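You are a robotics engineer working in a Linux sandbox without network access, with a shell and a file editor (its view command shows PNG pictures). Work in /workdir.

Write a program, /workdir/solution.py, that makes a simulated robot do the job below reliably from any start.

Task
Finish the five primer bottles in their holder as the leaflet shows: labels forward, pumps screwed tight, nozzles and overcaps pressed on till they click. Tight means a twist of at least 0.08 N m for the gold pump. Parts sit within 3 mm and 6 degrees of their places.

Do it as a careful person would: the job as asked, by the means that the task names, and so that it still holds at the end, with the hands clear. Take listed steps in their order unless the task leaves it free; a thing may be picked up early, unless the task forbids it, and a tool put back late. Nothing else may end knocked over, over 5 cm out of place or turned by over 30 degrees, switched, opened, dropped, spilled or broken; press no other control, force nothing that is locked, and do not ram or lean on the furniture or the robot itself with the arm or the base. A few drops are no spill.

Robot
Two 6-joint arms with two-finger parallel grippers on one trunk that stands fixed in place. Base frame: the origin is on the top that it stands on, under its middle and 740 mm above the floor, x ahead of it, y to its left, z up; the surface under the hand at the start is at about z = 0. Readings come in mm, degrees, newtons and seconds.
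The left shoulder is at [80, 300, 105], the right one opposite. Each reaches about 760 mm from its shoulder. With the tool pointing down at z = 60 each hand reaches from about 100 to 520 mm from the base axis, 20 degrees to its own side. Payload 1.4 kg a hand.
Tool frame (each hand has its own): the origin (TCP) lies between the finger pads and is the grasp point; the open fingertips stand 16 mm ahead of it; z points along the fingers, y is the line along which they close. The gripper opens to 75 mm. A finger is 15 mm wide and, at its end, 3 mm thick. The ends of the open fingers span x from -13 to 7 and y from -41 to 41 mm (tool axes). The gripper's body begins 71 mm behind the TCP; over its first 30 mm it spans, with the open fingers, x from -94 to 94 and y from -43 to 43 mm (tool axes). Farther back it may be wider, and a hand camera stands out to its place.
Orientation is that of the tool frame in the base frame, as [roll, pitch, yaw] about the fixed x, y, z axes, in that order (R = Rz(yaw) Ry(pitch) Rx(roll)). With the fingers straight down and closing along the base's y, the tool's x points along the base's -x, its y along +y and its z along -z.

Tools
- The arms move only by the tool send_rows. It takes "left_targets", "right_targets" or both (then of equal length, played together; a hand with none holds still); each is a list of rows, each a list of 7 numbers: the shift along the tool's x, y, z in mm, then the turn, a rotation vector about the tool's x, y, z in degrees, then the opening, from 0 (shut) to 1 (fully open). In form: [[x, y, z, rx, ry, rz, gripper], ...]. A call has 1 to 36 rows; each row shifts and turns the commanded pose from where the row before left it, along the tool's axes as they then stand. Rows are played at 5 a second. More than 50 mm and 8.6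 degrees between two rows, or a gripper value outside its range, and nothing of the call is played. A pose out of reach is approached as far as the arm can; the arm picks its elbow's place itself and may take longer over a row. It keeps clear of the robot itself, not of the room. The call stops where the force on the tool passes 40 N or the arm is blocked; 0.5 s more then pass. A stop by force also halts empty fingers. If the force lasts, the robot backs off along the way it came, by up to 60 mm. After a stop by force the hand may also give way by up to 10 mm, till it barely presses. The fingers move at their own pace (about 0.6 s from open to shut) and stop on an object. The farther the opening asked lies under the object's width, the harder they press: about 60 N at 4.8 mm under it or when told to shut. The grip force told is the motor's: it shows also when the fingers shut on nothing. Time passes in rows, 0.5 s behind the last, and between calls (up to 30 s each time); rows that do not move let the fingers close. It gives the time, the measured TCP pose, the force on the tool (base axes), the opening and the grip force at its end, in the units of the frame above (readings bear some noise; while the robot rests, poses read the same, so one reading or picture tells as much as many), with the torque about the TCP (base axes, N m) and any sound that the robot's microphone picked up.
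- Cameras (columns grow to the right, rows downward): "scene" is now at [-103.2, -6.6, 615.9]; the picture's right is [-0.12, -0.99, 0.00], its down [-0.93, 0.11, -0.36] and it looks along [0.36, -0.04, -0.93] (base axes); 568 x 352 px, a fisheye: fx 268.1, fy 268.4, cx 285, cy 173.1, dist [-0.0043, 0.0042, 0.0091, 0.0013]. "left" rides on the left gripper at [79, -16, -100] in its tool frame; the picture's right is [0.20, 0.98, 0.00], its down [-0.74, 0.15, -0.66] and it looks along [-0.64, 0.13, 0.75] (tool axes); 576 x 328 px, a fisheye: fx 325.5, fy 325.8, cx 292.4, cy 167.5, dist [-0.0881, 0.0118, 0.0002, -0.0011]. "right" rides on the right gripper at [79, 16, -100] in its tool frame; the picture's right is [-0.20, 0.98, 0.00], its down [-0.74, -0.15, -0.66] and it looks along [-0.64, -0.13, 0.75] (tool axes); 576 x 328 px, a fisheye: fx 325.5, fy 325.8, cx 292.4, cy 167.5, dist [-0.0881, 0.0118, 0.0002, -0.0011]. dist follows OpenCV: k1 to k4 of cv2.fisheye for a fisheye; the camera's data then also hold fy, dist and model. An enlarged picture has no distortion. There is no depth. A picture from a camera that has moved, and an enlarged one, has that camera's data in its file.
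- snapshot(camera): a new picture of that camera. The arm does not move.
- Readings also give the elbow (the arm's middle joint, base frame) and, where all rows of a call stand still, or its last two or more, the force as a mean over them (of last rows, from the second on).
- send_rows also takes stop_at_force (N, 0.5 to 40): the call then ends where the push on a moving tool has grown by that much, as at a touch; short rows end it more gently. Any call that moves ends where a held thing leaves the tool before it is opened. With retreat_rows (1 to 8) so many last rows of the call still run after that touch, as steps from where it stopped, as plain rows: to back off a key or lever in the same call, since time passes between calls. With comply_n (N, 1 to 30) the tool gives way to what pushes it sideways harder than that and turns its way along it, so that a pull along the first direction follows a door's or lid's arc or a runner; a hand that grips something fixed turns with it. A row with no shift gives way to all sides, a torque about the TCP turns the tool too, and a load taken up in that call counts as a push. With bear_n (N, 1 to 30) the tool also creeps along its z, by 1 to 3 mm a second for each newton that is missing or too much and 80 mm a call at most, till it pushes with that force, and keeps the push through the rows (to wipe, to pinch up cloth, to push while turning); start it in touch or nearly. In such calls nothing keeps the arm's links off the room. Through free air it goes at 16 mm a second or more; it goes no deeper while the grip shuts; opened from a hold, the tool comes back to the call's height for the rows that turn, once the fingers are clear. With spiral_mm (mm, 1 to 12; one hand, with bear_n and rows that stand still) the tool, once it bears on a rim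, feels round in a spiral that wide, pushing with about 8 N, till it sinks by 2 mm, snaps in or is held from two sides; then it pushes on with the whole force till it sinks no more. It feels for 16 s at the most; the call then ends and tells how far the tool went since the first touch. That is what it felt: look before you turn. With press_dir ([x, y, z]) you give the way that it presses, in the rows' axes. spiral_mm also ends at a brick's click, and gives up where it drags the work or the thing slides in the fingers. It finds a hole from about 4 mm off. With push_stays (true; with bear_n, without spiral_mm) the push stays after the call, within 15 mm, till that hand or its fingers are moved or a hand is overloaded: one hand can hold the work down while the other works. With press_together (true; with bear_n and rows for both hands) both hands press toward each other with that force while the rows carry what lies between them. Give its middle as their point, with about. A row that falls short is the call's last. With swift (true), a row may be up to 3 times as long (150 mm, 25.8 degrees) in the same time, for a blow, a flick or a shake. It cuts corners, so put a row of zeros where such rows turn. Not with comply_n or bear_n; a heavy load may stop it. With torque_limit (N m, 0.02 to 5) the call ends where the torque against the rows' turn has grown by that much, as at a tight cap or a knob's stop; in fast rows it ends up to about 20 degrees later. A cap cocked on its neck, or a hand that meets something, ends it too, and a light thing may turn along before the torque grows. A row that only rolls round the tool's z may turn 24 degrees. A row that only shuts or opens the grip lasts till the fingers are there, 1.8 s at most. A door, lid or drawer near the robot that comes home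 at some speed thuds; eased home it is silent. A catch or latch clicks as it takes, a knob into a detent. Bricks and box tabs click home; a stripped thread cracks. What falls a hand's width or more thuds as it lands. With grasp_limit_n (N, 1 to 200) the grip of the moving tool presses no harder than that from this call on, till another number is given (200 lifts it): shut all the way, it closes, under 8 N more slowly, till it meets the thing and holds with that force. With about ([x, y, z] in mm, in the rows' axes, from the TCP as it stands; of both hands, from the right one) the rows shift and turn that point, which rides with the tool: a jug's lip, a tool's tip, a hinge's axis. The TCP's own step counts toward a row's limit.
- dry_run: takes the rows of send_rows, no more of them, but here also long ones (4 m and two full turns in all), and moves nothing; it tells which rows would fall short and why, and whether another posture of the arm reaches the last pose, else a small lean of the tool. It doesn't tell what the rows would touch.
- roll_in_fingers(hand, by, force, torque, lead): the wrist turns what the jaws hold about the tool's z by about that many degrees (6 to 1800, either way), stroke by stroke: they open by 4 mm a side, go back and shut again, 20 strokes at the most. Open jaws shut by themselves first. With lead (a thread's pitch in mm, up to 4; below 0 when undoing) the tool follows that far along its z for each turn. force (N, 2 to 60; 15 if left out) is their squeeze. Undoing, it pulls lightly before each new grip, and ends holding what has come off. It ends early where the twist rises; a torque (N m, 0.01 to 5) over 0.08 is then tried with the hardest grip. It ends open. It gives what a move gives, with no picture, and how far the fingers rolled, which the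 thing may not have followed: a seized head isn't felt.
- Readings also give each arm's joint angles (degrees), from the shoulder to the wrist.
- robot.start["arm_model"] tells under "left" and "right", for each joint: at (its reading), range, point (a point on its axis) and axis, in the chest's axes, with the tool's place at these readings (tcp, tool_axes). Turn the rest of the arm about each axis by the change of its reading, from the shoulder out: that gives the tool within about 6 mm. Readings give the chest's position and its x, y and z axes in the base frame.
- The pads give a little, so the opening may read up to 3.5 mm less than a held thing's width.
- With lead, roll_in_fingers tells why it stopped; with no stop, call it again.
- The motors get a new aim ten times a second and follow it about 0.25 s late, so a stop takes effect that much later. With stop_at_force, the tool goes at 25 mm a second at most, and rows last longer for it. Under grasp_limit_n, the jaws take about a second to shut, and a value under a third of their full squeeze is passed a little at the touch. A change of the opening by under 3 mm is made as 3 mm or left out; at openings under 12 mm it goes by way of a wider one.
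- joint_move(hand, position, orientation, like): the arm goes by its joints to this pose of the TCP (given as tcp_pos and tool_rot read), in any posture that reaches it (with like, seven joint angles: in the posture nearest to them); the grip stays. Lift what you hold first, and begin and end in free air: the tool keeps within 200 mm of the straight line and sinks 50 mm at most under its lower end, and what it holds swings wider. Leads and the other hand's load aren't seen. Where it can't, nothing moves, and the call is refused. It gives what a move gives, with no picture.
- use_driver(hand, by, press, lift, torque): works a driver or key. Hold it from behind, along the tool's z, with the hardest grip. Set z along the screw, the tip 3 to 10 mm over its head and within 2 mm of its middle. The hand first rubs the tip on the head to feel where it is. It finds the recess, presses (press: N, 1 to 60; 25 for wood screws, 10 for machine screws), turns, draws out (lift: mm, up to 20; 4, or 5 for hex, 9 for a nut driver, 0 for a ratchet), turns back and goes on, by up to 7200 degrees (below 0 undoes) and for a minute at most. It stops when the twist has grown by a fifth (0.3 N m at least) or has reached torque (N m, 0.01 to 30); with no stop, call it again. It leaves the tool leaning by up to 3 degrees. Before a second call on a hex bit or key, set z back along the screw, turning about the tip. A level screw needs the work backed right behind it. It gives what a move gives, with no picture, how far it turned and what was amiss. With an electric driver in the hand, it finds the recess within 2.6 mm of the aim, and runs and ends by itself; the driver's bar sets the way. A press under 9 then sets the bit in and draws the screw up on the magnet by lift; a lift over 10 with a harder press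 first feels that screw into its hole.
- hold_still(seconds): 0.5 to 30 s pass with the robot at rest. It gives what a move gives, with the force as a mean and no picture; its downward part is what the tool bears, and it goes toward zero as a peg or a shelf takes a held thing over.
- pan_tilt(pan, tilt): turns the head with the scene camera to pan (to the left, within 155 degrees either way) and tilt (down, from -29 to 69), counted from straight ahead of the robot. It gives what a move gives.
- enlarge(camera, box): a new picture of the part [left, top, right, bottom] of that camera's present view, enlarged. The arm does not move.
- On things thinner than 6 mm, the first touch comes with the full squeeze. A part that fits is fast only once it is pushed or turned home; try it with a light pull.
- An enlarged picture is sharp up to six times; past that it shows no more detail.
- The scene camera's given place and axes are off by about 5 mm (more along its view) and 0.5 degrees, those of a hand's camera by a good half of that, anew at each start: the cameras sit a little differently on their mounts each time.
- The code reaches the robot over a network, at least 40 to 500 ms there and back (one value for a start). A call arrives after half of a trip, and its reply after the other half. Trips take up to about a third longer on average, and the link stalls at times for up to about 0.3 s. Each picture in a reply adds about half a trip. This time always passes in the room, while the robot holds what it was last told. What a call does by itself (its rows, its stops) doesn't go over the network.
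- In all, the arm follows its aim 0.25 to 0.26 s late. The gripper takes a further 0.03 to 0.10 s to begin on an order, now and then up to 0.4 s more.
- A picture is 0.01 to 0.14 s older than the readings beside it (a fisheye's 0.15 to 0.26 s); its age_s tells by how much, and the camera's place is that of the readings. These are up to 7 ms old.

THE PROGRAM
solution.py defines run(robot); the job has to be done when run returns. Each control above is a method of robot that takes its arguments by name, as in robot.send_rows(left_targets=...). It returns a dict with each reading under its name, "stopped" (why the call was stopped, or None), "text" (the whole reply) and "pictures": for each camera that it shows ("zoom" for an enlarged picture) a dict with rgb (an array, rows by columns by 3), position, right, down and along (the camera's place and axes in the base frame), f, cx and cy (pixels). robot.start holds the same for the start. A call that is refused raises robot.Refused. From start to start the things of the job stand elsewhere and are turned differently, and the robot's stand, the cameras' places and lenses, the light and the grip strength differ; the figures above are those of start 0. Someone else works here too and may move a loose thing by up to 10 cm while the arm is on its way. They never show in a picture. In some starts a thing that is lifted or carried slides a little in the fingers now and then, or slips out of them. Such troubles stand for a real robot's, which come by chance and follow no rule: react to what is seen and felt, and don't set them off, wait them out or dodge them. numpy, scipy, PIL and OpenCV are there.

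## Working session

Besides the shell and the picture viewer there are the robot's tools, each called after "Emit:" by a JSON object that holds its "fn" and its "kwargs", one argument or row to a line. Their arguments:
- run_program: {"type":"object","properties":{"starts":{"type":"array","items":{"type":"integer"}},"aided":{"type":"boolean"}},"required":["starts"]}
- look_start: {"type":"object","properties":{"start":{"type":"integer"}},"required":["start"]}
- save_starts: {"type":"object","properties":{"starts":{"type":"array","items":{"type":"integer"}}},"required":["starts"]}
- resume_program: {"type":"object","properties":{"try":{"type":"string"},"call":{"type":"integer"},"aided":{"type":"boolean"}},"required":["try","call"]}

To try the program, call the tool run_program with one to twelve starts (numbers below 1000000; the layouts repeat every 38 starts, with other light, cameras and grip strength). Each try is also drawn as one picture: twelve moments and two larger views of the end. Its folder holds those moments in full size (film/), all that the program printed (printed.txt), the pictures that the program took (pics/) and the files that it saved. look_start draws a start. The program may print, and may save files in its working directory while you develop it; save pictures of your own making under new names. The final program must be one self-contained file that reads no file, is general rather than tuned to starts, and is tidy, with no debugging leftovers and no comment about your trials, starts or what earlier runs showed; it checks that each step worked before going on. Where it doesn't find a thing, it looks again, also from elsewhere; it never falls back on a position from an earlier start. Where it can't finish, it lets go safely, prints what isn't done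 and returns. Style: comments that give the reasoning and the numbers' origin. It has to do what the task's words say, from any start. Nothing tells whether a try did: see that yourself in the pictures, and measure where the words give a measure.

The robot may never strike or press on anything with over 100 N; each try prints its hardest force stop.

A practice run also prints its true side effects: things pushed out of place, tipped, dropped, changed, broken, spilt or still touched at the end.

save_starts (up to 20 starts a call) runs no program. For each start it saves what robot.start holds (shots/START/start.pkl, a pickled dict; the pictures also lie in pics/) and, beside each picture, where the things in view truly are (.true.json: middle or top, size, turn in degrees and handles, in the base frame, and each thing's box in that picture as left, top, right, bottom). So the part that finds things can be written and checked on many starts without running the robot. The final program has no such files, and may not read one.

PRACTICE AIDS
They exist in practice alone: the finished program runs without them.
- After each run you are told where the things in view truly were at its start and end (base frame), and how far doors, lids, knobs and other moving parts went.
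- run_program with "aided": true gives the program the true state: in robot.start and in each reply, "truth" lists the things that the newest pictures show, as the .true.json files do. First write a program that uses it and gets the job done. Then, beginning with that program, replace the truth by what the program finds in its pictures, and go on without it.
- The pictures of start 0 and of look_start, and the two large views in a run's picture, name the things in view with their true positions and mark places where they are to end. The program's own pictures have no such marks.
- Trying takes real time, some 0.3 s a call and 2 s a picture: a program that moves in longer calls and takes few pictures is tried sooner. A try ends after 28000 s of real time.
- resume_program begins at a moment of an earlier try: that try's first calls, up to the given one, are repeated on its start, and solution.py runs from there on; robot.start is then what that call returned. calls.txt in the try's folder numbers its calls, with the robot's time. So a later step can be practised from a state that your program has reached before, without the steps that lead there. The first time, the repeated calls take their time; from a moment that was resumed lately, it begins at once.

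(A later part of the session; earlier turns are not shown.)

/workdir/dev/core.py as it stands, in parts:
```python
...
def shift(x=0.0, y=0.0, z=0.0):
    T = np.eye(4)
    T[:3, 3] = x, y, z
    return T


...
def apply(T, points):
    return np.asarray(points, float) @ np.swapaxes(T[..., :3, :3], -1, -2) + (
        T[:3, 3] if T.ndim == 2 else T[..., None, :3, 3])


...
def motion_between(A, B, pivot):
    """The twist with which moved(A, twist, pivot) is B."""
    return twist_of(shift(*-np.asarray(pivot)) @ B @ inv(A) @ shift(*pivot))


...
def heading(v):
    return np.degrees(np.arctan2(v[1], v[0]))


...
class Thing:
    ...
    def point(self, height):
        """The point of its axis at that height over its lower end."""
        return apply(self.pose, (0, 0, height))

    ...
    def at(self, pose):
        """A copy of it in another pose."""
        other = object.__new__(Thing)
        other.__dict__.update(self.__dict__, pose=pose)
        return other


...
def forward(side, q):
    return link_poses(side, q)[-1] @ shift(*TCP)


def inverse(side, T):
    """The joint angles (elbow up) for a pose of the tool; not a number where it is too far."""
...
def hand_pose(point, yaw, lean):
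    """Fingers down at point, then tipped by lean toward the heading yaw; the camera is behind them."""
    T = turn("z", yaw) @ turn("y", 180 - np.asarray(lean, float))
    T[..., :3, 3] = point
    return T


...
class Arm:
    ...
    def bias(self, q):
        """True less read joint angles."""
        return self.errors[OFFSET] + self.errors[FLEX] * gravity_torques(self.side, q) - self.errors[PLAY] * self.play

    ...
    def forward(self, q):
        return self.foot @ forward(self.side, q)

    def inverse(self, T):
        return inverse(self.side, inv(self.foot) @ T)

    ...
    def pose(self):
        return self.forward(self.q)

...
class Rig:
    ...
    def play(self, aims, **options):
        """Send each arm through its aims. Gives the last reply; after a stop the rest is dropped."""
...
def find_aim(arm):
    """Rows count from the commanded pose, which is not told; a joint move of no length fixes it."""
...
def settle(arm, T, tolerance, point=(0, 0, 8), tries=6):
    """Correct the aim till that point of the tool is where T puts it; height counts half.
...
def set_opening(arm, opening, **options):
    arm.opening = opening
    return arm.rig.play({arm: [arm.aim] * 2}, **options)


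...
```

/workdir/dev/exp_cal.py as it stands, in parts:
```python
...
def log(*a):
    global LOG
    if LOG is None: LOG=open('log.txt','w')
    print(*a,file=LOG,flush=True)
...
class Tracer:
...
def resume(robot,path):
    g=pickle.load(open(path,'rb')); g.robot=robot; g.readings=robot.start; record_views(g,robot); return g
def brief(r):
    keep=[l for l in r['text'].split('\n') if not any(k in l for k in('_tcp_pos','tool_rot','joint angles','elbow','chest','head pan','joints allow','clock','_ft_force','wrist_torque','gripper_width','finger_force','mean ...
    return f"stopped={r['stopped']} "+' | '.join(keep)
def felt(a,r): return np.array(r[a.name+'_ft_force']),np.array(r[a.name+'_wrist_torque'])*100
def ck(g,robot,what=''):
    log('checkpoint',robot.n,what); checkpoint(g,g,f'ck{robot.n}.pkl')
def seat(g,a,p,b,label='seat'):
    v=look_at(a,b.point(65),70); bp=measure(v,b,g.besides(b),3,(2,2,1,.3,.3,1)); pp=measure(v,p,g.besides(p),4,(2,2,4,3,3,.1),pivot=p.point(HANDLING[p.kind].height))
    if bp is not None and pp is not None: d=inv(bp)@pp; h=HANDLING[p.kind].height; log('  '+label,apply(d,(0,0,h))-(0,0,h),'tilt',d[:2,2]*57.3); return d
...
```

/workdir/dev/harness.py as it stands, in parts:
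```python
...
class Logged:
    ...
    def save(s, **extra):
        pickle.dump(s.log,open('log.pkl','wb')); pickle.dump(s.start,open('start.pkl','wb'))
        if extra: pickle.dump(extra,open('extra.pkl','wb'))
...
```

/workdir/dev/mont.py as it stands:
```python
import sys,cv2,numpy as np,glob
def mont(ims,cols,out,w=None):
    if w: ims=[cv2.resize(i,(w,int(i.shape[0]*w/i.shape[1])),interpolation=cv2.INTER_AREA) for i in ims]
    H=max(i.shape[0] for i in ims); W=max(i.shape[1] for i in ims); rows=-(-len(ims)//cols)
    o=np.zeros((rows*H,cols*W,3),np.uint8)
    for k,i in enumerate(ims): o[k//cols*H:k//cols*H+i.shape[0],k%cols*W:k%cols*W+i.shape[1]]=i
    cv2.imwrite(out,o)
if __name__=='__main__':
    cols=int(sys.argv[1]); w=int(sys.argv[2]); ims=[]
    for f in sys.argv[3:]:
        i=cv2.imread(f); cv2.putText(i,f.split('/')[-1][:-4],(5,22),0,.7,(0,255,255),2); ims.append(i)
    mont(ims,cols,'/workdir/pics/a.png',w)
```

```bash
cd /workdir/dev/src; cat p8_grasps.py p9_handling.py; cat ../../runs/015_start0/solution.py; cat ../../runs/018_start0/log.txt | tail -60
```

```text
# ======================================================================================
# Choosing how to take a part and put it down
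# ======================================================================================

class Handling:
    """How a kind of part is held and fitted."""

    def __init__(self, width, height, depth, squeeze, stroke):
        self.width = width      # across the place where it is held
        self.height = height    # of that place over the part's lower end
        self.depth = depth      # of that place along the tool's z; the fingertips end at 16
        self.squeeze = squeeze  # the grip's force
        self.stroke = stroke    # how far it goes straight down into or onto what takes it

    @property
    def opening(self):
        return self.width + 13


HANDLING = {colour: Handling(34.0, 47.0, 5.0, 30.0, HOLDER_TOP - POCKET_FLOOR) for colour in COLOURS}
HANDLING["pump"] = Handling(25.0, 61.0, 8.5, 30.0, 76.0)
HANDLING["nozzle"] = Handling(15.9, 8.0, 10.0, 25.0, 7.0)
HANDLING["overcap"] = Handling(25.6, 19.0, 8.0, 15.0, 24.0)
LEANS = np.array([0, 8, -8, 16, -16, 23, -23, 29, -29, 35, -35])


def raised(T, height):
    return shift(z=height) @ T


def stands(part):
    return abs(part.axis[2]) > 0.8


def grasp_at(part, yaw, lean):
    """The tool's pose for taking the part, drawn back as far as the fingertips need over the bench."""
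    how = HANDLING[part.kind]
    T = hand_pose(part.point(how.height), yaw, lean) @ shift(z=-how.depth)
    lowest = apply(T, [(FINGER_FRONT, 0, 16), (FINGER[1, 1], 0, 15.2)])[..., 2].min(-1)
    T[..., 2, 3] += np.maximum(2.2 - lowest, 0)
    return T


def grasp_yaws(part):
    """Headings of the hand with which the pads meet the part squarely."""
    if not stands(part):
        return heading(part.axis) + np.array([0, 180])
    if part.kind in COLOURS:
        return heading(part.pose[:3, 0]) + np.arange(0, 360, 90)
    return np.arange(0, 360, 12)


def rate(arm, poses, opening, rise, without=()):
    """How good each tool pose is for coming straight down on it from rise above; below 0 it won't do."""
    q = arm.inverse(np.array([raised(poses, height) for height in (0, rise / 2, rise)]))
    room = arm.room(q).min(0)
    score = np.full(room.shape, -99.0)
    within = room > 2
    if within.any():
        # The bench's height is known far better than any thing's place, so it needs less of a gap.
        gap = clearance(arm, q[:, within], opening, floor=-9.0, without=without).min(0)
        score[within] = np.where(gap > 2.5, np.minimum(gap, 11) + 0.35 * np.minimum(room[within], 14), gap - 2.5)
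    return score


def placings(part, hold, goal):
    """The tool's poses that bring a part, held so, to goal or to a pose that is as good."""
    spins = np.arange(0, 360, 180 if part.kind in COLOURS else 10)
    return goal @ turn("z", spins) @ inv(hold)


def rate_placings(arm, part, hold, goal, without):
    how = HANDLING[part.kind]
    poses = placings(part, hold, goal)
    return poses, rate(arm, poses, how.width + 8, how.stroke + 10, without)


def direct_plans(arm, part, goal, without=()):
    """Grasps with which this arm brings the part to goal in one go: (score, yaw, lean), best first."""
    how = HANDLING[part.kind]
    yaws, leans = (each.ravel() for each in np.meshgrid(grasp_yaws(part), LEANS))
    poses = grasp_at(part, yaws, leans)
    scores = rate(arm, poses, how.opening, 30, [part]) - 0.06 * abs(leans)
    plans, known = [], {}
    for k in np.flatnonzero(scores > -2):
        # On a round part that stands, all headings give the same hold.
        key = (leans[k], 0 if stands(part) and part.kind not in COLOURS else round(yaws[k] - yaws[0]) % (180 if stands(part) else 360))
        if key not in known:
            known[key] = rate_placings(arm, part, inv(poses[k]) @ part.pose, goal, [part, *without])[1].max()
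        if known[key] > 0 and scores[k] + 0.06 * abs(leans[k]) > 0:
            plans.append((scores[k] + known[key], yaws[k], leans[k]))
    return sorted(plans, reverse=True)


# ======================================================================================
# Taking a part and putting it down
# ======================================================================================

def look_at(arm, point, radius=62.0):
    """A close view; a field of this size is still sharp, yet does not resolve the glossy rims."""
    return arm.rig.look(arm, around(point, radius))


def measure(view, thing, others, reach, spread, twists=(0.0,), pivot=None):
    """A thing's pose in a view, if it lies within reach mm of where it was thought to be; else None."""
    start = locate(view, thing, others, reach, twists)
    fit = Fit([view], thing, others, spread, reach=6, pivot=pivot, start=start)
    trace("measure", view, thing, fit, others)
    return fit.pose if fit.score > 0.55 and fit.seen > 0.3 else None


def inspect(arm, part, reach):
    """Measure a loose part anew with the hand's camera. The bench fixes its height and tilt."""
    view = look_at(arm, part.middle, 62 + reach)
    twists = (0, -7, 7) if part.kind in COLOURS or not stands(part) else (0,)
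    pose = measure(view, part, arm.rig.besides(part), reach, (reach, reach, 0.7, 0.4, 0.4, 8), twists)
    if pose is None:
        raise Trouble(f"the {part.kind} is not where it was seen")
    part.pose = pose


def measure_hold(arm, view, spread):
    """Measure how the held part sits. The pads centre it and keep it square to them."""
    part = arm.held
    pivot = part.point(HANDLING[part.kind].height)
    others = arm.rig.besides(part)
    pixels = best_shift(view, part, others, 2 * max(spread[:3]) * view.scale(pivot))[1]
    start = shift(*view.pose[:3, :2] @ pixels / view.scale(pivot)) @ part.pose
    fit = Fit([view], part, others, spread, reach=7, axes=arm.pose[:3, :3], pivot=pivot, start=start)
    trace("hold", view, part, fit, others)
    if fit.score < 0.55:
        raise Trouble(f"the {part.kind} is not in the fingers as it should be")
    part.pose, arm.hold = fit.pose, inv(arm.pose) @ fit.pose


def pick(arm, part, yaw, lean):
    how = HANDLING[part.kind]

    def grasp():
        return grasp_at(part, min(grasp_yaws(part), key=lambda each: abs((each - yaw + 180) % 360 - 180)), lean)

    arm.opening = FULL_OPENING
    travel(arm, reachable(arm, raised(grasp(), 60)))
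    inspect(arm, part, 12.0)
    arm.opening = how.opening
    glide(arm, raised(grasp(), 16))
    inspect(arm, part, 4.0)
    if glide(arm, grasp(), stride=5, stop_at_force=14)["stopped"]:
        raise Trouble(f"the fingers met something beside the {part.kind}")
    settle(arm, grasp(), 0.8)
    set_opening(arm, 0.0, grasp_limit_n=how.squeeze)
    trace("gripped", arm)
    if not how.width - 4.5 < arm.width < how.width + 1.5:
        raise Trouble(f"the fingers did not get hold of the {part.kind}")
    arm.held, arm.hold = part, inv(arm.pose) @ part.pose
    arm.hold[1, 3] -= apply(arm.hold, (0, 0, how.height))[1]
    glide(arm, raised(arm.pose, 30))
    measure_hold(arm, look_at(arm, part.middle), (1.5, 0.3, 0.8, 0.7, 3, 2))


def let_go(arm, rise):
    part = arm.held
    arm.held = None
    set_opening(arm, HANDLING[part.kind].width + 9)
    glide(arm, raised(arm.pose, rise))
import sys; sys.path.insert(0,'/workdir/dev')
from exp_cal import *
def run(robot):
    robot=Logged(robot)
    try:
        g=setup(robot); tr=Tracer(g,robot); last=None
        for i,kind in enumerate(COLOURS):
            p=[p for p in g.parts if p.kind==kind][0]; local=shift(0,120-60*i,POCKET_FLOOR); goal=g.H.pose@local
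            plans=sorted([(pl,a.side,a) for a in g.arms for pl in direct_plans(a,p,goal)],key=lambda x:x[0])
            if not plans: log('no plan',kind); continue
            (sc,yaw,lean),_,a=plans[-1]; log('==',kind,a.name,round(yaw),lean,'clock',g.readings['clock'])
            if last and last is not a: travel(last,PARKED)
            last=a; pick(a,p,yaw,lean); how=HANDLING[kind]
            poses,scores=rate_placings(a,p,a.hold,goal,[p]); k=scores.argmax(); spin=turn('z',180*k)
            travel(a,reachable(a,raised(poses[k],how.stroke+22)))
            v=look_at(a,apply(goal,(0,0,45)),85); measure_hold(a,v,(1,.3,1.5,.7,2,1))
            Hp=measure(v,g.H,g.besides(g.H),4,(2,2,1,.3,.3,.5),pivot=goal[:3,3])
            if Hp is not None: goal=Hp@local
            T=goal@spin@inv(a.hold)
            glide(a,raised(T,how.stroke+4),stride=6); settle(a,raised(T,how.stroke+4),.6,point=a.hold[:3,3])
            log('  before',motion_between(raised(goal@spin,how.stroke+4),p.pose,p.pose[:3,3]),felt(a,g.readings))
            r=glide(a,raised(T,-6),stride=4,steady=True,stop_at_force=10)
            log('  after',motion_between(goal@spin,p.pose,p.pose[:3,3]),felt(a,r),brief(r))
            let_go(a,35)
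            v=look_at(a,apply(goal,(0,0,45)),85); pose=measure(v,p,g.besides(p),5,(3,3,3,2,2,4)); Hp=measure(v,g.H,g.besides(g.H),4,(2,2,1,.3,.3,.5),pivot=goal[:3,3])
            if pose is not None and Hp is not None: log('  seat',twist_of(inv(Hp@local@spin)@pose))
            p.pose=g.H.pose@local@spin; p.seated=True
        travel(last,PARKED); log('checkpoint',robot.n); checkpoint(g,g,'rig2.pkl')
    finally: robot.save(views=robot.views)
  [84] gripped width 23.8 force 27.5
  [86] hold pump score 0.74 seen 0.42 moved [-0.5  0.   0.1 -0.   0.3  0.3]
  [89] hold pump score 0.82 seen 0.47 moved [-0.  -0.   0.2 -0.   0.  -0.1]
  [89] measure orange score 0.99 seen 0.32 moved [ 0.3 -0.   0.4  0.1  0.4  0.2]
  in [ 0.7  0.5 -0.2  0.4 -0.9  0.1] (array([-1.6,  3.2,  3.4]), array([ 6., 29., -3.])) stopped=None 
  [102] measure orange score 0.94 seen 0.39 moved [ 0.9 -0.2  0.8  0.1  0.2 -0.1]
  [102] measure pump score 0.67 seen 0.48 moved [ 1.5 -0.4 -0.4  0.2  0.7  0. ]
  seat [ 0.5 -0.1 14.8] tilt [ 0.5 -0. ]
checkpoint 102 3 pumps in
screw right 15 75
  [104] measure yellow score 0.98 seen 0.40 moved [0.  0.5 1.3 0.2 0.1 0. ]
 grip 24.3 8.4
    40 dpos [-0.4  0.6 -2.7] dyaw 0.5 (array([-4.1, -3.6, -0.9]), array([-4., -9., 10.])) 24.3 stopped=None 
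    75 dpos [-0.2  0.3 -2.6] dyaw 0.1 (array([4.2, 5.2, 0.5]), array([-1.,  2.,  5.])) 24.3 stopped=None 
  [117] measure yellow score 0.93 seen 0.38 moved [ 0.1  1.   1.2  0.1  0.1 -1.1]
  [117] measure pump score 0.82 seen 0.46 moved [ 0.5  0.9 -0.3  0.1  1.3  0. ]
  seat [ 0.3  0.  14.5] tilt [1.1 0. ]
 grip 24.4 7.1
    115 dpos [-1.   0.8 -0.2] dyaw 0.2 (array([2.6, 4.1, 3. ]), array([-3., -2.,  7.])) 24.4 stopped=None 
    150 dpos [-0.1  1.1 -0.6] dyaw 0.3 (array([2.3, 3.5, 1.8]), array([ 1., -5.,  7.])) 24.4 stopped=None 
  [125] measure yellow score 0.92 seen 0.40 moved [-0.   0.8  1.3  0.1  0.1 -0.4]
  [125] measure pump score 0.83 seen 0.46 moved [-0.1  0.7  1.   0.2 -0.1 -0. ]
  seat [ 0.1 -0.  14.2] tilt [ 0.9 -0. ]
 grip 24.4 11.6
    190 dpos [-0.1  0.3  0.8] dyaw 0.2 (array([5.3, 6.8, 2.6]), array([-3.,  1.,  5.])) 24.4 stopped=None 
    225 dpos [ 0.7  0.2 -0. ] dyaw 0.1 (array([-2.3, -2. , -0.7]), array([ -1., -10.,   8.])) 24.4 stopped=None 
  [134] measure yellow score 0.93 seen 0.39 moved [-0.3  0.6  1.1  0.1  0.1 -1.8]
  [134] measure pump score 0.81 seen 0.46 moved [-0.2  0.5  0.3  0.1  0.4  0. ]
  seat [ 0.2 -0.  13.5] tilt [1.2 0.1]
 grip 24.4 6.4
    265 dpos [-1.1  1.   0.4] dyaw 0.7 (array([2.9, 2.1, 2.6]), array([-1., -3.,  7.])) 24.4 stopped=None 
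    300 dpos [-0.4  0.7  0.1] dyaw -0.0 (array([2.5, 3.6, 2.4]), array([-4., -1.,  7.])) 24.4 stopped=None 
  [146] measure yellow score 0.93 seen 0.39 moved [-0.4  0.7  1.2  0.2  0.2 -1.8]
  [146] measure pump score 0.84 seen 0.46 moved [-0.3  0.6  0.7  0.2  0.  -0. ]
  seat [ 0.2 -0.  13. ] tilt [1.  0.1]
 grip 24.4 12.4
    340 dpos [-0.4  1.3 -0.1] dyaw 0.3 (array([3.1, 3.3, 1.3]), array([ 0., -6.,  6.])) 24.4 stopped=None 
    375 dpos [ 0.8  0.9 -0.3] dyaw -0.0 (array([2.2, 2.3, 0.7]), array([  3., -10.,   7.])) 24.4 stopped=None 
  [158] measure yellow score 0.92 seen 0.40 moved [-0.1  0.5  1.3  0.1  0.1 -1.6]
  [158] measure pump score 0.78 seen 0.45 moved [0.2 0.4 0.3 0.1 0.4 0. ]
  seat [ 0.3 -0.  12. ] tilt [1.3 0.2]
 grip 24.1 12.5
    415 dpos [-1.4  0.7 -2.5] dyaw 0.4 (array([4.7, 4.3, 2.3]), array([-8., -1.,  5.])) 24.1 stopped=None 
    450 dpos [-0.5  1.4 -2.7] dyaw 0.4 (array([2.4, 1.8, 1.2]), array([-2., -5.,  9.])) 24.1 stopped=None 
  [168] measure yellow score 0.92 seen 0.40 moved [-0.2  0.6  1.2  0.1  0.1 -1.6]
  [168] measure pump score 0.79 seen 0.45 moved [-0.   0.5  0.5  0.1  0.2  0. ]
  seat [ 0.4 -0.1 11.4] tilt [1.3 0.3]
 grip 24.4 7.9
    490 dpos [-1.7  1.3 -1.6] dyaw 0.6 (array([2.9, 4.2, 1.3]), array([ 3., -4.,  4.])) 24.4 stopped=None 
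    525 dpos [-0.5  1.  -2. ] dyaw 0.1 (array([-1.9, -3.1, -1. ]), array([ 4., -5., 10.])) 24.4 stopped=None 
  [176] measure yellow score 0.90 seen 0.39 moved [-0.2  0.6  1.2  0.2  0.1 -1.8]
  [176] measure pump score 0.79 seen 0.46 moved [-0.3  0.6  0.8  0.5 -0.1  0. ]
  seat [ 0.2  0.  11. ] tilt [ 1. -0.]
 grip 24.1 10.5
    565 dpos [0.6 0.3 1.3] dyaw -0.2 (array([4.7, 7.6, 4.2]), array([-9., -3.,  9.])) 24.1 stopped=None 
    600 dpos [0.5 0.1 1.4] dyaw -0.3 (array([2.9, 2.7, 1.7]), array([-6.,  0.,  6.])) 24.1 stopped=None 
  [188] measure yellow score 0.93 seen 0.39 moved [-0.   0.7  1.2  0.1  0.1 -0.7]
  [188] measure pump score 0.74 seen 0.46 moved [0.3 0.6 0.3 0.  0.4 0. ]
  seat [ 0.4 -0.  10.1] tilt [1.3 0.1]
checkpoint 189 screwed
```

```bash
cd /workdir; ls runs/018_start0; tail -5 runs/018_start0/calls.txt | cut -c1-200; cat dev/harness.py; cat dev/dbg.py; cat dev/build.py
```

```text
calls.txt
ck102.pkl
ck189.pkl
dbg
extra.pkl
film
film.png
log.pkl
log.txt
pics
printed.txt
solution.py
start.pkl
375 675.3 s send_rows
376 676.8 s send_rows
377 680.1 s send_rows
378 680.5 s enlarge
379 682.0 s send_rows
"""Development only: logs every call, and reads such logs back."""
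import pickle, glob, cv2, numpy as np, traceback, sys, time
class Logged:
    def __init__(s, robot):
        s.robot=robot; s.start=robot.start; s.Refused=robot.Refused; s.log=[]; s.n=0; s.truth={}; s.tag=None
    def __getattr__(s, name):
        f=getattr(s.robot,name)
        def call(**k):
            try: r=f(**k)
            except s.Refused as e:
                s.log.append(dict(n=s.n,name=name,args=k,refused=str(e),reply={},pics={})); raise
            s.n+=1; s.last=r
            s.log.append(dict(n=s.n,name=name,args=k,reply={a:b for a,b in r.items() if a!='pictures'},pics={c:{a:b for a,b in p.items() if a!='rgb'} for c,p in r['pictures'].items()}))
            return r
        return call
    def save(s, **extra):
        pickle.dump(s.log,open('log.pkl','wb')); pickle.dump(s.start,open('start.pkl','wb'))
        if extra: pickle.dump(extra,open('extra.pkl','wb'))
def load_run(d):
    files=[f for f in sorted(glob.glob(d+'/pics/*.png')) if '/000_' not in f]
    log=pickle.load(open(d+'/log.pkl','rb')); k=0
    for e in log:
        for c,p in e['pics'].items():
            p['file']=files[k]; k+=1
    return log
def rgb(p): return dict(p,rgb=cv2.imread(p['file'])[:,:,::-1].copy())
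def checkpoint(obj,rig,path):
    r=rig.robot; rig.robot=None
    try: pickle.dump(obj,open(path,'wb'))
    finally: rig.robot=r
def record_views(rig,robot):
    """Keep every look (without its pixels) for offline study."""
    import core
    robot.views=[]; old=core.Rig.look
    def look(self,arm,points,*a,**k):
        v=old(self,arm,points,*a,**k); v.n=robot.n; v.name=arm.name if arm else 'scene'; v.tag=getattr(robot,'tag',None)
        robot.views.append(dict(n=v.n,name=v.name,tag=v.tag,pose=v.pose.copy(),wood=self.wood[v.name],tool=arm.pose if arm else None,width=arm.width if arm else None,
            bodies=[(e.side,e.q,e.foot,e.width,e is not arm) for e in self.arms],rq=arm.read_q if arm else None,play=arm.play.copy() if arm else None))
        return v
    core.Rig.look=look
def load_views(d,pick=lambda r:True):
    import core
    log={e['n']:e for e in load_run(d) if 'refused' not in e}; X=pickle.load(open(d+'/extra.pkl','rb')); out=[]
    for r in X['views']:
        if not pick(r): continue
        parts=[]
        for side,q,foot,w,cam in r['bodies']:
            parts+=[core.Thing('robot',foot@core.forward(side,q),core.hand_pieces(w)+core.CAMERA_PIECES[side]*cam)]+[core.Thing('robot',foot@f,p) for f,p in zip(core.link_poses(side,q),core.LINK_PIECES)]
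        v=core.View(rgb(log[r['n']]['pics']['zoom']),r['pose'],r['wood'],parts); v.__dict__.update({k:x for k,x in r.items() if k not in('pose','wood')}); out.append(v)
    return out,X
def truth_of(start):
    """Union of the true things over what is stored for that layout."""
    import json,os
    seen=[]
    def add(L):
        for t in L or []:
            if not any(s['name']==t['name'] and np.linalg.norm(np.subtract(s['centre'],t['centre']))<4 for s in seen): seen.append(t)
    for f in glob.glob(f'/workdir/shots/{start%38}/pics/*.true.json'): add(json.load(open(f))['things'])
    for f in glob.glob(f'/workdir/runs/00[568]_start{start%38}/log.pkl'):
        for e in pickle.load(open(f,'rb')): add(e['reply'].get('truth'))
    return seen
class Replay:
    """Feeds a program the replies of a logged run."""
    class Refused(Exception): pass
    class End(BaseException): pass
    def __init__(s,d): s.log=load_run(d); s.start=pickle.load(open(d+'/start.pkl','rb')); s.i=0
    def __getattr__(s,name):
        def call(**k):
            if s.i>=len(s.log): raise Replay.End('log ended')
            e=s.log[s.i]
            if e['name']!=name: raise Replay.End(f'call {s.i+1} was {e["name"]}, now {name}')
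            s.i+=1
            if 'refused' in e: raise Replay.Refused(e['refused'])
            return dict(e['reply'],pictures={c:{a:b for a,b in rgb(p).items() if a!='file'} for c,p in e['pics'].items()})
        return call
import numpy as np, cv2
import core
from mont import mont
def overlay(view,things,others=(),crop=None,zoom=1,text=None,gamma=.75):
    im=(255*(np.clip(view.rgb[:,:,::-1],0,255)/255.)**gamma).astype(np.uint8).copy(); o=np.zeros(2)
    if crop is not None:
        c,r=crop; u=view.project(np.asarray(c,float)); r=r*view.scale(np.asarray(c,float)); o=u-r; zoom=zoom/(2*r)
        im=cv2.warpAffine(im,np.array([[zoom,0,-o[0]*zoom],[0,zoom,-o[1]*zoom]]),(int(round(2*r*zoom)),)*2,flags=cv2.INTER_CUBIC)
    for t in things:
        ol=core.Outline(view,t,[x for x in others if x is not t],count=140)
        if len(ol.pixels)==0: continue
        off,w=ol.edges(2.)
        for u,a,b in zip(ol.pixels,off,w): cv2.circle(im,tuple(np.int32((u-o)*zoom*8+.5)),6,(0,255,0) if abs(a)<1.3 and b>.3 else (0,0,255),-1,cv2.LINE_AA,3)
    if text:
        for i,s in enumerate(str(text).split('\n')): cv2.putText(im,s,(4,16+16*i),0,.5,(0,255,255),1,cv2.LINE_AA)
    return im
def wire(im,view,things,col=(255,255,0)):
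    for t in things:
        for p in t.pieces:
            c=core.apply(t.pose,p.corners)
            if view.depth(c).min()<30: continue
            h=cv2.convexHull(view.project(c).astype(np.float32)); cv2.polylines(im,[np.int32(np.clip(h,-5000,5000))],True,col,1,cv2.LINE_AA)
    return im
def topview(views,xs,ys,z=0):
    pts=np.stack([*np.meshgrid(xs,ys,indexing='ij'),np.full((len(xs),len(ys)),z)],-1); out=np.zeros(pts.shape,np.float32); best=np.full(pts.shape[:2],1e9)
    for v in views:
        px=v.project(pts); d=np.linalg.norm(px-v.size/2,axis=-1)+1e9*~v.shows(px,1); m=d<best; out[m]=core.sample(v.rgb,px)[m]; best=np.minimum(best,d)
    return np.ascontiguousarray(np.clip(out,0,255).astype(np.uint8)[::-1,::-1,::-1])
import glob,sys
src=''.join(open(f).read() for f in sorted(glob.glob('/workdir/dev/src/p*.py'))).rstrip()+'\n'
open('/workdir/dev/core.py','w').write(src)
if 'final' in sys.argv: open('/workdir/solution.py','w').write(src)
```

```bash
cd /workdir; cat > solution.py <<'EOF'
import sys; sys.path.insert(0,'/workdir/dev')
from exp_cal import *
def run(robot):
    robot=Logged(robot); st=int(os.getcwd().split('start')[-1]); robot.views=[]
    try:
        g=resume(robot,'/workdir/runs/018_start0/ck189.pkl'); tr=Tracer(g,robot)
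        p,b=g.pairs[0]; a=g.arms[1]; y0,span=15,75
        c=apply(a.pose,(0,0,8)); at=lambda y,dz=0:hand_pose(c+(0,0,dz),y,0*np.asarray(y))@shift(z=-8)
        def swing(ya,yb,dz,**o):
            q=a.inverse(at(np.linspace(ya,yb,int(abs(ya-yb)/7.5)+2)[1:],dz)); aims=[forward(a.side,x-a.bias(x)) for x in q]
            return g.play({a:aims+aims[-1:]*o.pop('rest',0)},**o)
        total=600
        for j,(f,lim) in enumerate([(10,.15)]*4+[(20,.15)]+[(30,.25)]):
            set_opening(a,0,grasp_limit_n=f); log(' grip',f,lim,a.width,g.readings[a.name+'_finger_force'],felt(a,g.readings)); y=y0
            while y>y0-span+1:
                yb=max(y-15,y0-span); r=swing(y,yb,-1,torque_limit=lim); total+=y-yb; y=yb
                log('   ',total,'dpos',a.pose[:3,3]-at(y)[:3,3],'dyaw %.1f'%motion_between(at(y),a.pose,c)[5],felt(a,r),a.width,brief(r))
                if r['stopped']: break
            stopped=r['stopped']; set_opening(a,36); find_aim(a)
            swing(heading(-a.pose[:3,0])%360+360*round((y-heading(-a.pose[:3,0])%360)/360),y0,0,rest=1); d=seat(g,a,p,b)
            if d is not None: p.pose=b.pose@d; c[2]=min(c[2],p.point(62)[2])
            settle(a,at(y0),.8); ck(g,robot)
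    finally: robot.save(views=robot.views)
EOF
```

```text
(no output)
```

Emit:
{"fn": "resume_program", "kwargs": {
  "try": "018_start0",
  "call": 379
}}

```text
start 0: the program ran to its end; ended at 758 s after 49 calls; force stops 0; side effects: primer yellow is still touched; picture: runs/019_start0/film.png
truly, at the start (base frame, mm): green primer bottle middle [292.0, 362.0, 38.0], turned 12.0 degrees; yellow primer bottle middle [423.0, 209.0, 38.0], turned 169.0 degrees; orange primer bottle middle [285.0, 285.0, 38.0], turned 2.0 degrees; pink primer bottle middle [209.0, 177.0, 38.0], turned -145.0 degrees; purple primer bottle middle [417.0, -66.0, 38.0], turned 22.0 degrees; gold pump middle [429.0, -19.0, 13.0], turned 13.0 degrees; white nozzle middle [213.0, 310.0, 7.0], turned -11.0 degrees; round overcap middle [145.0, -9.0, 15.0], turned -153.0 degrees; gold pump middle [483.0, -159.0, 12.0], turned 132.0 degrees; round overcap middle [172.0, -327.0, 15.0], turned -60.0 degrees; gold pump middle [150.0, -191.0, 12.0], turned 175.0 degrees; round overcap middle [317.0, -298.0, 15.0], turned -124.0 degrees; gold pump middle [529.0, -294.0, 12.0], turned -41.0 degrees; round overcap middle [238.0, -41.0, 15.0], turned -56.0 degrees; gold pump middle [240.0, -294.0, 12.0], turned -46.0 degrees; white nozzle middle [359.0, 227.0, 7.0], turned -113.0 degrees
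truly, at the end (base frame, mm): green primer bottle middle [301.0, 120.0, 44.0], turned -89.0 degrees; yellow primer bottle middle [301.0, 61.0, 44.0], turned 90.0 degrees; orange primer bottle middle [302.0, -1.0, 44.0], turned 90.0 degrees; pink primer bottle middle [301.0, -60.0, 44.0], turned -90.0 degrees; purple primer bottle middle [301.0, -120.0, 44.0], turned 90.0 degrees; gold pump middle [301.0, 120.0, 66.0], turned -178.0 degrees; white nozzle middle [213.0, 310.0, 7.0], turned -11.0 degrees; round overcap middle [145.0, -9.0, 15.0], turned -153.0 degrees; gold pump middle [483.0, -159.0, 12.0], turned 132.0 degrees; white nozzle middle [230.0, 103.0, 7.0], turned -93.0 degrees; gold pump middle [150.0, -191.0, 12.0], turned 175.0 degrees; round overcap middle [317.0, -298.0, 15.0], turned -124.0 degrees; gold pump middle [301.0, 61.0, 60.0], turned 156.0 degrees; white nozzle middle [155.0, 161.0, 7.0], turned 89.0 degrees; round overcap middle [238.0, -41.0, 15.0], turned -56.0 degrees; gold pump middle [302.0, -1.0, 66.0], turned 158.0 degrees
```

```bash
cd /workdir; cat runs/019_start0/log.txt | grep -v measure
```

```text
 grip 10 0.15 24.3 11.3 (array([-1.4, -1.3, -0.4]), array([ 1.,  0., -3.]))
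    615 dpos [-1.6  0.6 -1.1] dyaw 0.6 (array([-5.8, -7. , -3.2]), array([ 6., -2.,  7.])) 24.3 stopped=None 
    630 dpos [-0.9  0.7 -0.8] dyaw 0.2 (array([2.9, 5.1, 1.6]), array([-1.,  6., 11.])) 24.3 stopped=None 
    645 dpos [-1.9  1.4 -1.2] dyaw 0.2 (array([-2. , -4.3, -1.3]), array([  5., -10.,  10.])) 24.3 stopped=None 
    660 dpos [-0.6  1.4 -1.1] dyaw 0.3 (array([1.8, 2.3, 0.3]), array([ 1., -5.,  5.])) 24.3 stopped=None 
    675 dpos [ 1.3  0.8 -1.3] dyaw -0.1 (array([5.1, 7.1, 1.7]), array([-3., -1.,  2.])) 24.3 stopped=None 
  seat [ 0.4 -0.1  9.4] tilt [1.2 0.2]
checkpoint 11 
 grip 10 0.15 24.1 12.0 (array([0.9, 2.1, 1.9]), array([-5.,  4.,  2.]))
    690 dpos [-1.3  0.3 -0.5] dyaw 0.7 (array([1.5, 2.8, 1.5]), array([-3.,  3.,  4.])) 24.1 stopped=None 
    705 dpos [-2.8  1.3 -0.7] dyaw 0.7 (array([-2.6, -3.8, -1.8]), array([10.,  2., 16.])) 24.1 stopped=None 
    720 dpos [-1.1  1.8  0.2] dyaw 1.4 (array([0.9, 2. , 0.4]), array([ 5.,  1., 18.])) 24.0 stopped=None 
    735 dpos [-0.7  1.7 -0.5] dyaw 1.9 (array([2.5, 1.8, 0.4]), array([ 3.,  4., 31.])) 24.1 stopped=None 
    750 dpos [ 1.   1.2 -0.5] dyaw 0.8 (array([2.4, 2.9, 0.1]), array([-3.,  5., 21.])) 24.4 stopped=None 
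  seat [ 0.3 -0.1  9.1] tilt [1.2 0.2]
checkpoint 21 
 grip 10 0.15 24.3 12.8 (array([-1.5, -2. ,  0.4]), array([-1.,  1., -1.]))
  seat [0.1 0.  9.3] tilt [ 1.1 -0. ]
checkpoint 28 
 grip 10 0.15 24.1 12.5 (array([0.8, 2. , 2.1]), array([-2.,  4.,  0.]))
  seat [ 0.1 -0.   9.5] tilt [1.1 0.1]
checkpoint 35 
 grip 20 0.15 24.1 15.9 (array([-2. , -2.9,  0. ]), array([ 8.,  1., -6.]))
  seat [-0.  -0.   9.6] tilt [1.  0.1]
checkpoint 42 
 grip 30 0.25 23.8 28.5 (array([1.7, 2.2, 2.3]), array([3., 2., 0.]))
  seat [ 0.2 -0.   9.3] tilt [1.2 0.1]
checkpoint 49 
```

```bash
cd /workdir; cat runs/019_start0/log.txt | grep -v '\] measure' | tail -22 | cut -c1-600
```

```text
    705 dpos [-2.8  1.3 -0.7] dyaw 0.7 (array([-2.6, -3.8, -1.8]), array([10.,  2., 16.])) 24.1 stopped=None 
    720 dpos [-1.1  1.8  0.2] dyaw 1.4 (array([0.9, 2. , 0.4]), array([ 5.,  1., 18.])) 24.0 stopped=None 
    735 dpos [-0.7  1.7 -0.5] dyaw 1.9 (array([2.5, 1.8, 0.4]), array([ 3.,  4., 31.])) 24.1 stopped=None 
    750 dpos [ 1.   1.2 -0.5] dyaw 0.8 (array([2.4, 2.9, 0.1]), array([-3.,  5., 21.])) 24.4 stopped=None 
  seat [ 0.3 -0.1  9.1] tilt [1.2 0.2]
checkpoint 21 
 grip 10 0.15 24.3 12.8 (array([-1.5, -2. ,  0.4]), array([-1.,  1., -1.]))
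    765 dpos [-2.  -0.7  0.9] dyaw 8.1 (array([ 0. , -2. ,  0.1]), array([ 5.,  0., -4.])) 24.4 stopped=stopped in row 3 (right hand): the torque grew by the amount asked; the commanded pose is now the measured one stopped in row 3 (right hand): the torque grew by the amount asked; the commanded pose is now the measured one
  seat [0.1 0.  9.3] tilt [ 1.1 -0. ]
checkpoint 28 
 grip 10 0.15 24.1 12.5 (array([0.8, 2. , 2.1]), array([-2.,  4.,  0.]))
    780 dpos [ 0.2 -1.7  0.3] dyaw 12.4 (array([-6.8, -9. , -3.9]), array([ 5., -5.,  3.])) 24.3 stopped=stopped in row 3 (right hand): the torque grew by the amount asked; the commanded pose is now the measured one stopped in row 3 (right hand): the torque grew by the amount asked; the commanded pose is now the measured one
  seat [ 0.1 -0.   9.5] tilt [1.1 0.1]
checkpoint 35 
 grip 20 0.15 24.1 15.9 (array([-2. , -2.9,  0. ]), array([ 8.,  1., -6.]))
    795 dpos [ 0.5 -1.5  0.2] dyaw 11.5 (array([-2.4, -2.8, -2.1]), array([-1., -1., -2.])) 24.1 stopped=stopped in row 3 (right hand): the torque grew by the amount asked; the commanded pose is now the measured one stopped in row 3 (right hand): the torque grew by the amount asked; the commanded pose is now the measured one
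  seat [-0.  -0.   9.6] tilt [1.  0.1]
checkpoint 42 
 grip 30 0.25 23.8 28.5 (array([1.7, 2.2, 2.3]), array([3., 2., 0.]))
    810 dpos [ 0.8 -1.6  0.1] dyaw 12.5 (array([-3. , -3.6, -1.9]), array([ 1., -4.,  3.])) 23.8 stopped=stopped in row 3 (right hand): the torque grew by the amount asked; the commanded pose is now the measured one stopped in row 3 (right hand): the torque grew by the amount asked; the commanded pose is now the measured one
  seat [ 0.2 -0.   9.3] tilt [1.2 0.1]
checkpoint 49 
```

```bash
cd /workdir; cat > solution.py <<'EOF'
import sys; sys.path.insert(0,'/workdir/dev')
from exp_cal import *
def run(robot):
    robot=Logged(robot); st=int(os.getcwd().split('start')[-1]); robot.views=[]
    try:
        g=resume(robot,'/workdir/runs/019_start0/ck11.pkl'); tr=Tracer(g,robot)
        p,b=g.pairs[0]; a=g.arms[1]; y0,span=15,75
        c=apply(a.pose,(0,0,8)); at=lambda y,dz=0:hand_pose(c+(0,0,dz),y,0*np.asarray(y))@shift(z=-8)
        def tru():
            t=robot.snapshot(camera='right')['truth']; return [(x['name'],x['centre'][2],x['yaw']) for x in t if np.hypot(x['centre'][0]-301,x['centre'][1]-61)<5]
        def swing(ya,yb,dz,**o):
            q=a.inverse(at(np.linspace(ya,yb,int(abs(ya-yb)/7.6)+2)[1:],dz)); aims=[forward(a.side,x-a.bias(x)) for x in q]
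            return g.play({a:aims+aims[-1:]*o.pop('rest',0)},**o)
        total=675; log(tru(),list(g.readings.keys()))
        for j,f in enumerate([10,20,40,60]):
            set_opening(a,0,grasp_limit_n=f); log(' grip',f,a.width,g.readings[a.name+'_finger_force'],felt(a,g.readings)); y=y0
            while y>y0-span+1:
                yb=max(y-7.5,y0-span); r=swing(y,yb,-1); total+=y-yb; y=yb
                log('   ',total,'dyaw %.1f'%motion_between(at(y),a.pose,c)[5],felt(a,r)[1],a.width,brief(r),tru())
                if r['stopped']: break
            stopped=r['stopped']; set_opening(a,36); find_aim(a); log('open',tru())
            swing(heading(-a.pose[:3,0])%360+360*round((y-heading(-a.pose[:3,0])%360)/360),y0,0,rest=1); d=seat(g,a,p,b)
            settle(a,at(y0),.8)
    finally: robot.save(views=robot.views)
EOF
```

```text
(no output)
```

Emit:
{"fn": "resume_program", "kwargs": {
  "try": "019_start0",
  "call": 390,
  "aided": true
}}

```text
start 0: the program ran to its end; ended at 812 s after 109 calls; force stops 0; side effects: none; picture: runs/020_start0/film.png
truly, at the start (base frame, mm): green primer bottle middle [292.0, 362.0, 38.0], turned 12.0 degrees; yellow primer bottle middle [423.0, 209.0, 38.0], turned 169.0 degrees; orange primer bottle middle [285.0, 285.0, 38.0], turned 2.0 degrees; pink primer bottle middle [209.0, 177.0, 38.0], turned -145.0 degrees; purple primer bottle middle [417.0, -66.0, 38.0], turned 22.0 degrees; gold pump middle [429.0, -19.0, 13.0], turned 13.0 degrees; white nozzle middle [213.0, 310.0, 7.0], turned -11.0 degrees; round overcap middle [145.0, -9.0, 15.0], turned -153.0 degrees; gold pump middle [483.0, -159.0, 12.0], turned 132.0 degrees; round overcap middle [172.0, -327.0, 15.0],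 turned -60.0 degrees; gold pump middle [150.0, -191.0, 12.0], turned 175.0 degrees; round overcap middle [317.0, -298.0, 15.0], turned -124.0 degrees; gold pump middle [529.0, -294.0, 12.0], turned -41.0 degrees; round overcap middle [238.0, -41.0, 15.0], turned -56.0 degrees; gold pump middle [240.0, -294.0, 12.0], turned -46.0 degrees; white nozzle middle [359.0, 227.0, 7.0], turned -113.0 degrees
truly, at the end (base frame, mm): green primer bottle middle [301.0, 120.0, 44.0], turned -89.0 degrees; yellow primer bottle middle [301.0, 60.0, 44.0], turned 89.0 degrees; orange primer bottle middle [302.0, -1.0, 44.0], turned 90.0 degrees; pink primer bottle middle [301.0, -60.0, 44.0], turned -90.0 degrees; purple primer bottle middle [301.0, -120.0, 44.0], turned 90.0 degrees; gold pump middle [301.0, 120.0, 66.0], turned -178.0 degrees; white nozzle middle [213.0, 310.0, 7.0], turned -11.0 degrees; round overcap middle [145.0, -9.0, 15.0], turned -153.0 degrees; gold pump middle [483.0, -159.0, 12.0], turned 132.0 degrees; white nozzle middle [230.0, 103.0, 7.0], turned -93.0 degrees; gold pump middle [150.0, -191.0, 12.0], turned 175.0 degrees; round overcap middle [317.0, -298.0, 15.0], turned -124.0 degrees; gold pump middle [301.0, 60.0, 60.0], turned 156.0 degrees; white nozzle middle [155.0, 161.0, 7.0], turned 89.0 degrees; round overcap middle [238.0, -41.0, 15.0], turned -56.0 degrees; gold pump middle [302.0, -1.0, 66.0], turned 158.0 degrees
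```

```bash
cd /workdir; cat runs/020_start0/log.txt | grep -v '\] measure' | sed -e "s/yellow primer bottle/B/; s/gold pump/P/" | cut -c1-330
```

```text
[('B', 44.0, 88.0), ('P', 60.0, -154.0)] ['stopped', 'text', 'clock', 'left_tcp_pos', 'left_tool_rot', 'left_ft_force', 'left_wrist_torque', 'left_gripper_width', 'left_finger_force', 'left_joint angles', 'left_elbow', 'right_tcp_pos', 'right_tool_rot', 'right_ft_force', 'right_wrist_torque', 'right_gripper_width', 'right_finger
 grip 10 24.0 11.7 (array([-1.9, -2.2, -0.8]), array([-1., -2., -1.]))
    682.5 dyaw 0.5 [-7. -2.  7.] 24.0 stopped=None  [('B', 44.0, 88.0), ('P', 60.0, -159.0)]
    690.0 dyaw 0.7 [-4.  5. 12.] 24.0 stopped=None  [('B', 44.0, 88.0), ('P', 60.0, -167.0)]
    697.5 dyaw 0.9 [-1.  3. 16.] 24.0 stopped=None  [('B', 44.0, 88.0), ('P', 60.0, -174.0)]
    705.0 dyaw 1.2 [-1. 12. 25.] 24.1 stopped=None  [('B', 44.0, 88.0), ('P', 60.0, 179.0)]
    712.5 dyaw 1.0 [ 5.  1. 21.] 24.1 stopped=None  [('B', 44.0, 88.0), ('P', 60.0, 172.0)]
    720.0 dyaw 1.3 [-2.  7. 29.] 24.0 stopped=None  [('B', 44.0, 88.0), ('P', 60.0, 165.0)]
    727.5 dyaw 1.5 [-2.  9. 18.] 24.0 stopped=None  [('B', 44.0, 88.0), ('P', 60.0, 159.0)]
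    735.0 dyaw 1.6 [ 1. -4. 31.] 24.1 stopped=None  [('B', 44.0, 88.0), ('P', 60.0, 154.0)]
    742.5 dyaw 1.2 [ 0.  1. 22.] 24.4 stopped=None  [('B', 44.0, 88.0), ('P', 60.0, 154.0)]
    750.0 dyaw 0.8 [-1. -3. 21.] 24.4 stopped=None  [('B', 44.0, 88.0), ('P', 60.0, 154.0)]
open [('B', 44.0, 88.0), ('P', 60.0, 155.0)]
  seat [ 0.4 -0.1  9.1] tilt [1.3 0.1]
 grip 20 24.1 16.0 (array([-0.9, -1.2, -0.6]), array([ 1.,  1., -2.]))
    757.5 dyaw 2.2 [-2.  4. 41.] 24.1 stopped=None  [('B', 44.0, 88.0), ('P', 60.0, 154.0)]
    765.0 dyaw 2.0 [ 5. -3. 26.] 24.4 stopped=None  [('B', 44.0, 88.0), ('P', 60.0, 154.0)]
    772.5 dyaw 1.5 [15.  0. 25.] 24.1 stopped=None  [('B', 44.0, 88.0), ('P', 60.0, 155.0)]
    780.0 dyaw 2.4 [11. -3. 36.] 24.1 stopped=None  [('B', 44.0, 88.0), ('P', 60.0, 154.0)]
    787.5 dyaw 3.5 [16.  0. 48.] 24.3 stopped=None  [('B', 44.0, 88.0), ('P', 60.0, 154.0)]
    795.0 dyaw 1.9 [  3. -15.  26.] 24.4 stopped=None  [('B', 44.0, 88.0), ('P', 60.0, 154.0)]
    802.5 dyaw 1.8 [-3. -5. 28.] 24.1 stopped=None  [('B', 44.0, 88.0), ('P', 60.0, 154.0)]
    810.0 dyaw 2.4 [ 8. -4. 41.] 24.0 stopped=None  [('B', 44.0, 88.0), ('P', 60.0, 154.0)]
    817.5 dyaw 1.6 [ 2. -4. 30.] 24.1 stopped=None  [('B', 44.0, 88.0), ('P', 60.0, 154.0)]
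    825.0 dyaw 1.6 [ 1. -2. 26.] 24.3 stopped=None  [('B', 44.0, 88.0), ('P', 60.0, 154.0)]
open [('B', 44.0, 89.0), ('P', 60.0, 156.0)]
  seat [ 0.3 -0.1  9.1] tilt [1.2 0. ]
 grip 40 23.8 34.3 (array([0.2, 2.4, 1.9]), array([ 0.,  0., -2.]))
    832.5 dyaw 3.3 [ 9.  3. 62.] 23.8 stopped=None  [('B', 44.0, 88.0), ('P', 60.0, 154.0)]
    840.0 dyaw 4.2 [ 6.  2. 67.] 24.1 stopped=None  [('B', 44.0, 88.0), ('P', 60.0, 154.0)]
    847.5 dyaw 2.7 [ 3. 11. 41.] 23.8 stopped=None  [('B', 44.0, 88.0), ('P', 60.0, 154.0)]
    855.0 dyaw 3.0 [-9. 11. 62.] 23.8 stopped=None  [('B', 44.0, 88.0), ('P', 60.0, 154.0)]
    862.5 dyaw 4.1 [-5.  5. 68.] 23.8 stopped=None  [('B', 44.0, 88.0), ('P', 60.0, 154.0)]
    870.0 dyaw 3.6 [-3. -8. 46.] 24.1 stopped=None  [('B', 44.0, 88.0), ('P', 60.0, 154.0)]
    877.5 dyaw 2.4 [ 6.  0. 33.] 23.8 stopped=None  [('B', 44.0, 88.0), ('P', 60.0, 154.0)]
    885.0 dyaw 3.1 [ 1. -1. 56.] 23.7 stopped=None  [('B', 44.0, 88.0), ('P', 60.0, 154.0)]
    892.5 dyaw 3.2 [ 2.  4. 47.] 23.8 stopped=None  [('B', 44.0, 88.0), ('P', 60.0, 154.0)]
    900.0 dyaw 3.0 [10. -2. 63.] 24.1 stopped=None  [('B', 44.0, 88.0), ('P', 60.0, 154.0)]
open [('B', 44.0, 88.0), ('P', 60.0, 155.0)]
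  seat [ 0.3 -0.1  9.1] tilt [1.1 0.2]
 grip 60 23.6 60.0 (array([-0.3,  0.2,  0.1]), array([3., 2., 2.]))
    907.5 dyaw 4.5 [-4.  3. 85.] 23.6 stopped=None  [('B', 44.0, 88.0), ('P', 60.0, 154.0)]
    915.0 dyaw 7.1 [ -5. -11. 110.] 23.8 stopped=None  [('B', 44.0, 88.0), ('P', 60.0, 154.0)]
    922.5 dyaw 7.9 [  8.   7. 121.] 23.8 stopped=None  [('B', 44.0, 88.0), ('P', 60.0, 154.0)]
    930.0 dyaw 4.8 [16.  2. 68.] 23.6 stopped=None  [('B', 44.0, 88.0), ('P', 60.0, 154.0)]
    937.5 dyaw 7.4 [  9.   0. 120.] 23.6 stopped=None  [('B', 44.0, 88.0), ('P', 60.0, 154.0)]
    945.0 dyaw 10.0 [-21.   2. 154.] 23.7 stopped=None  [('B', 44.0, 88.0), ('P', 60.0, 154.0)]
    952.5 dyaw 7.6 [-14.   8.  83.] 24.1 stopped=None  [('B', 44.0, 88.0), ('P', 60.0, 154.0)]
    960.0 dyaw 4.6 [-1.  4. 71.] 23.6 stopped=None  [('B', 44.0, 88.0), ('P', 60.0, 154.0)]
    967.5 dyaw 5.5 [ -4.  13. 101.] 23.6 stopped=None  [('B', 44.0, 88.0), ('P', 60.0, 154.0)]
    975.0 dyaw 4.6 [-10.   5.  87.] 23.8 stopped=None  [('B', 44.0, 88.0), ('P', 60.0, 154.0)]
open [('B', 44.0, 89.0), ('P', 60.0, 156.0)]
  seat [ 0.2 -0.1  9.4] tilt [1.2 0.1]
```

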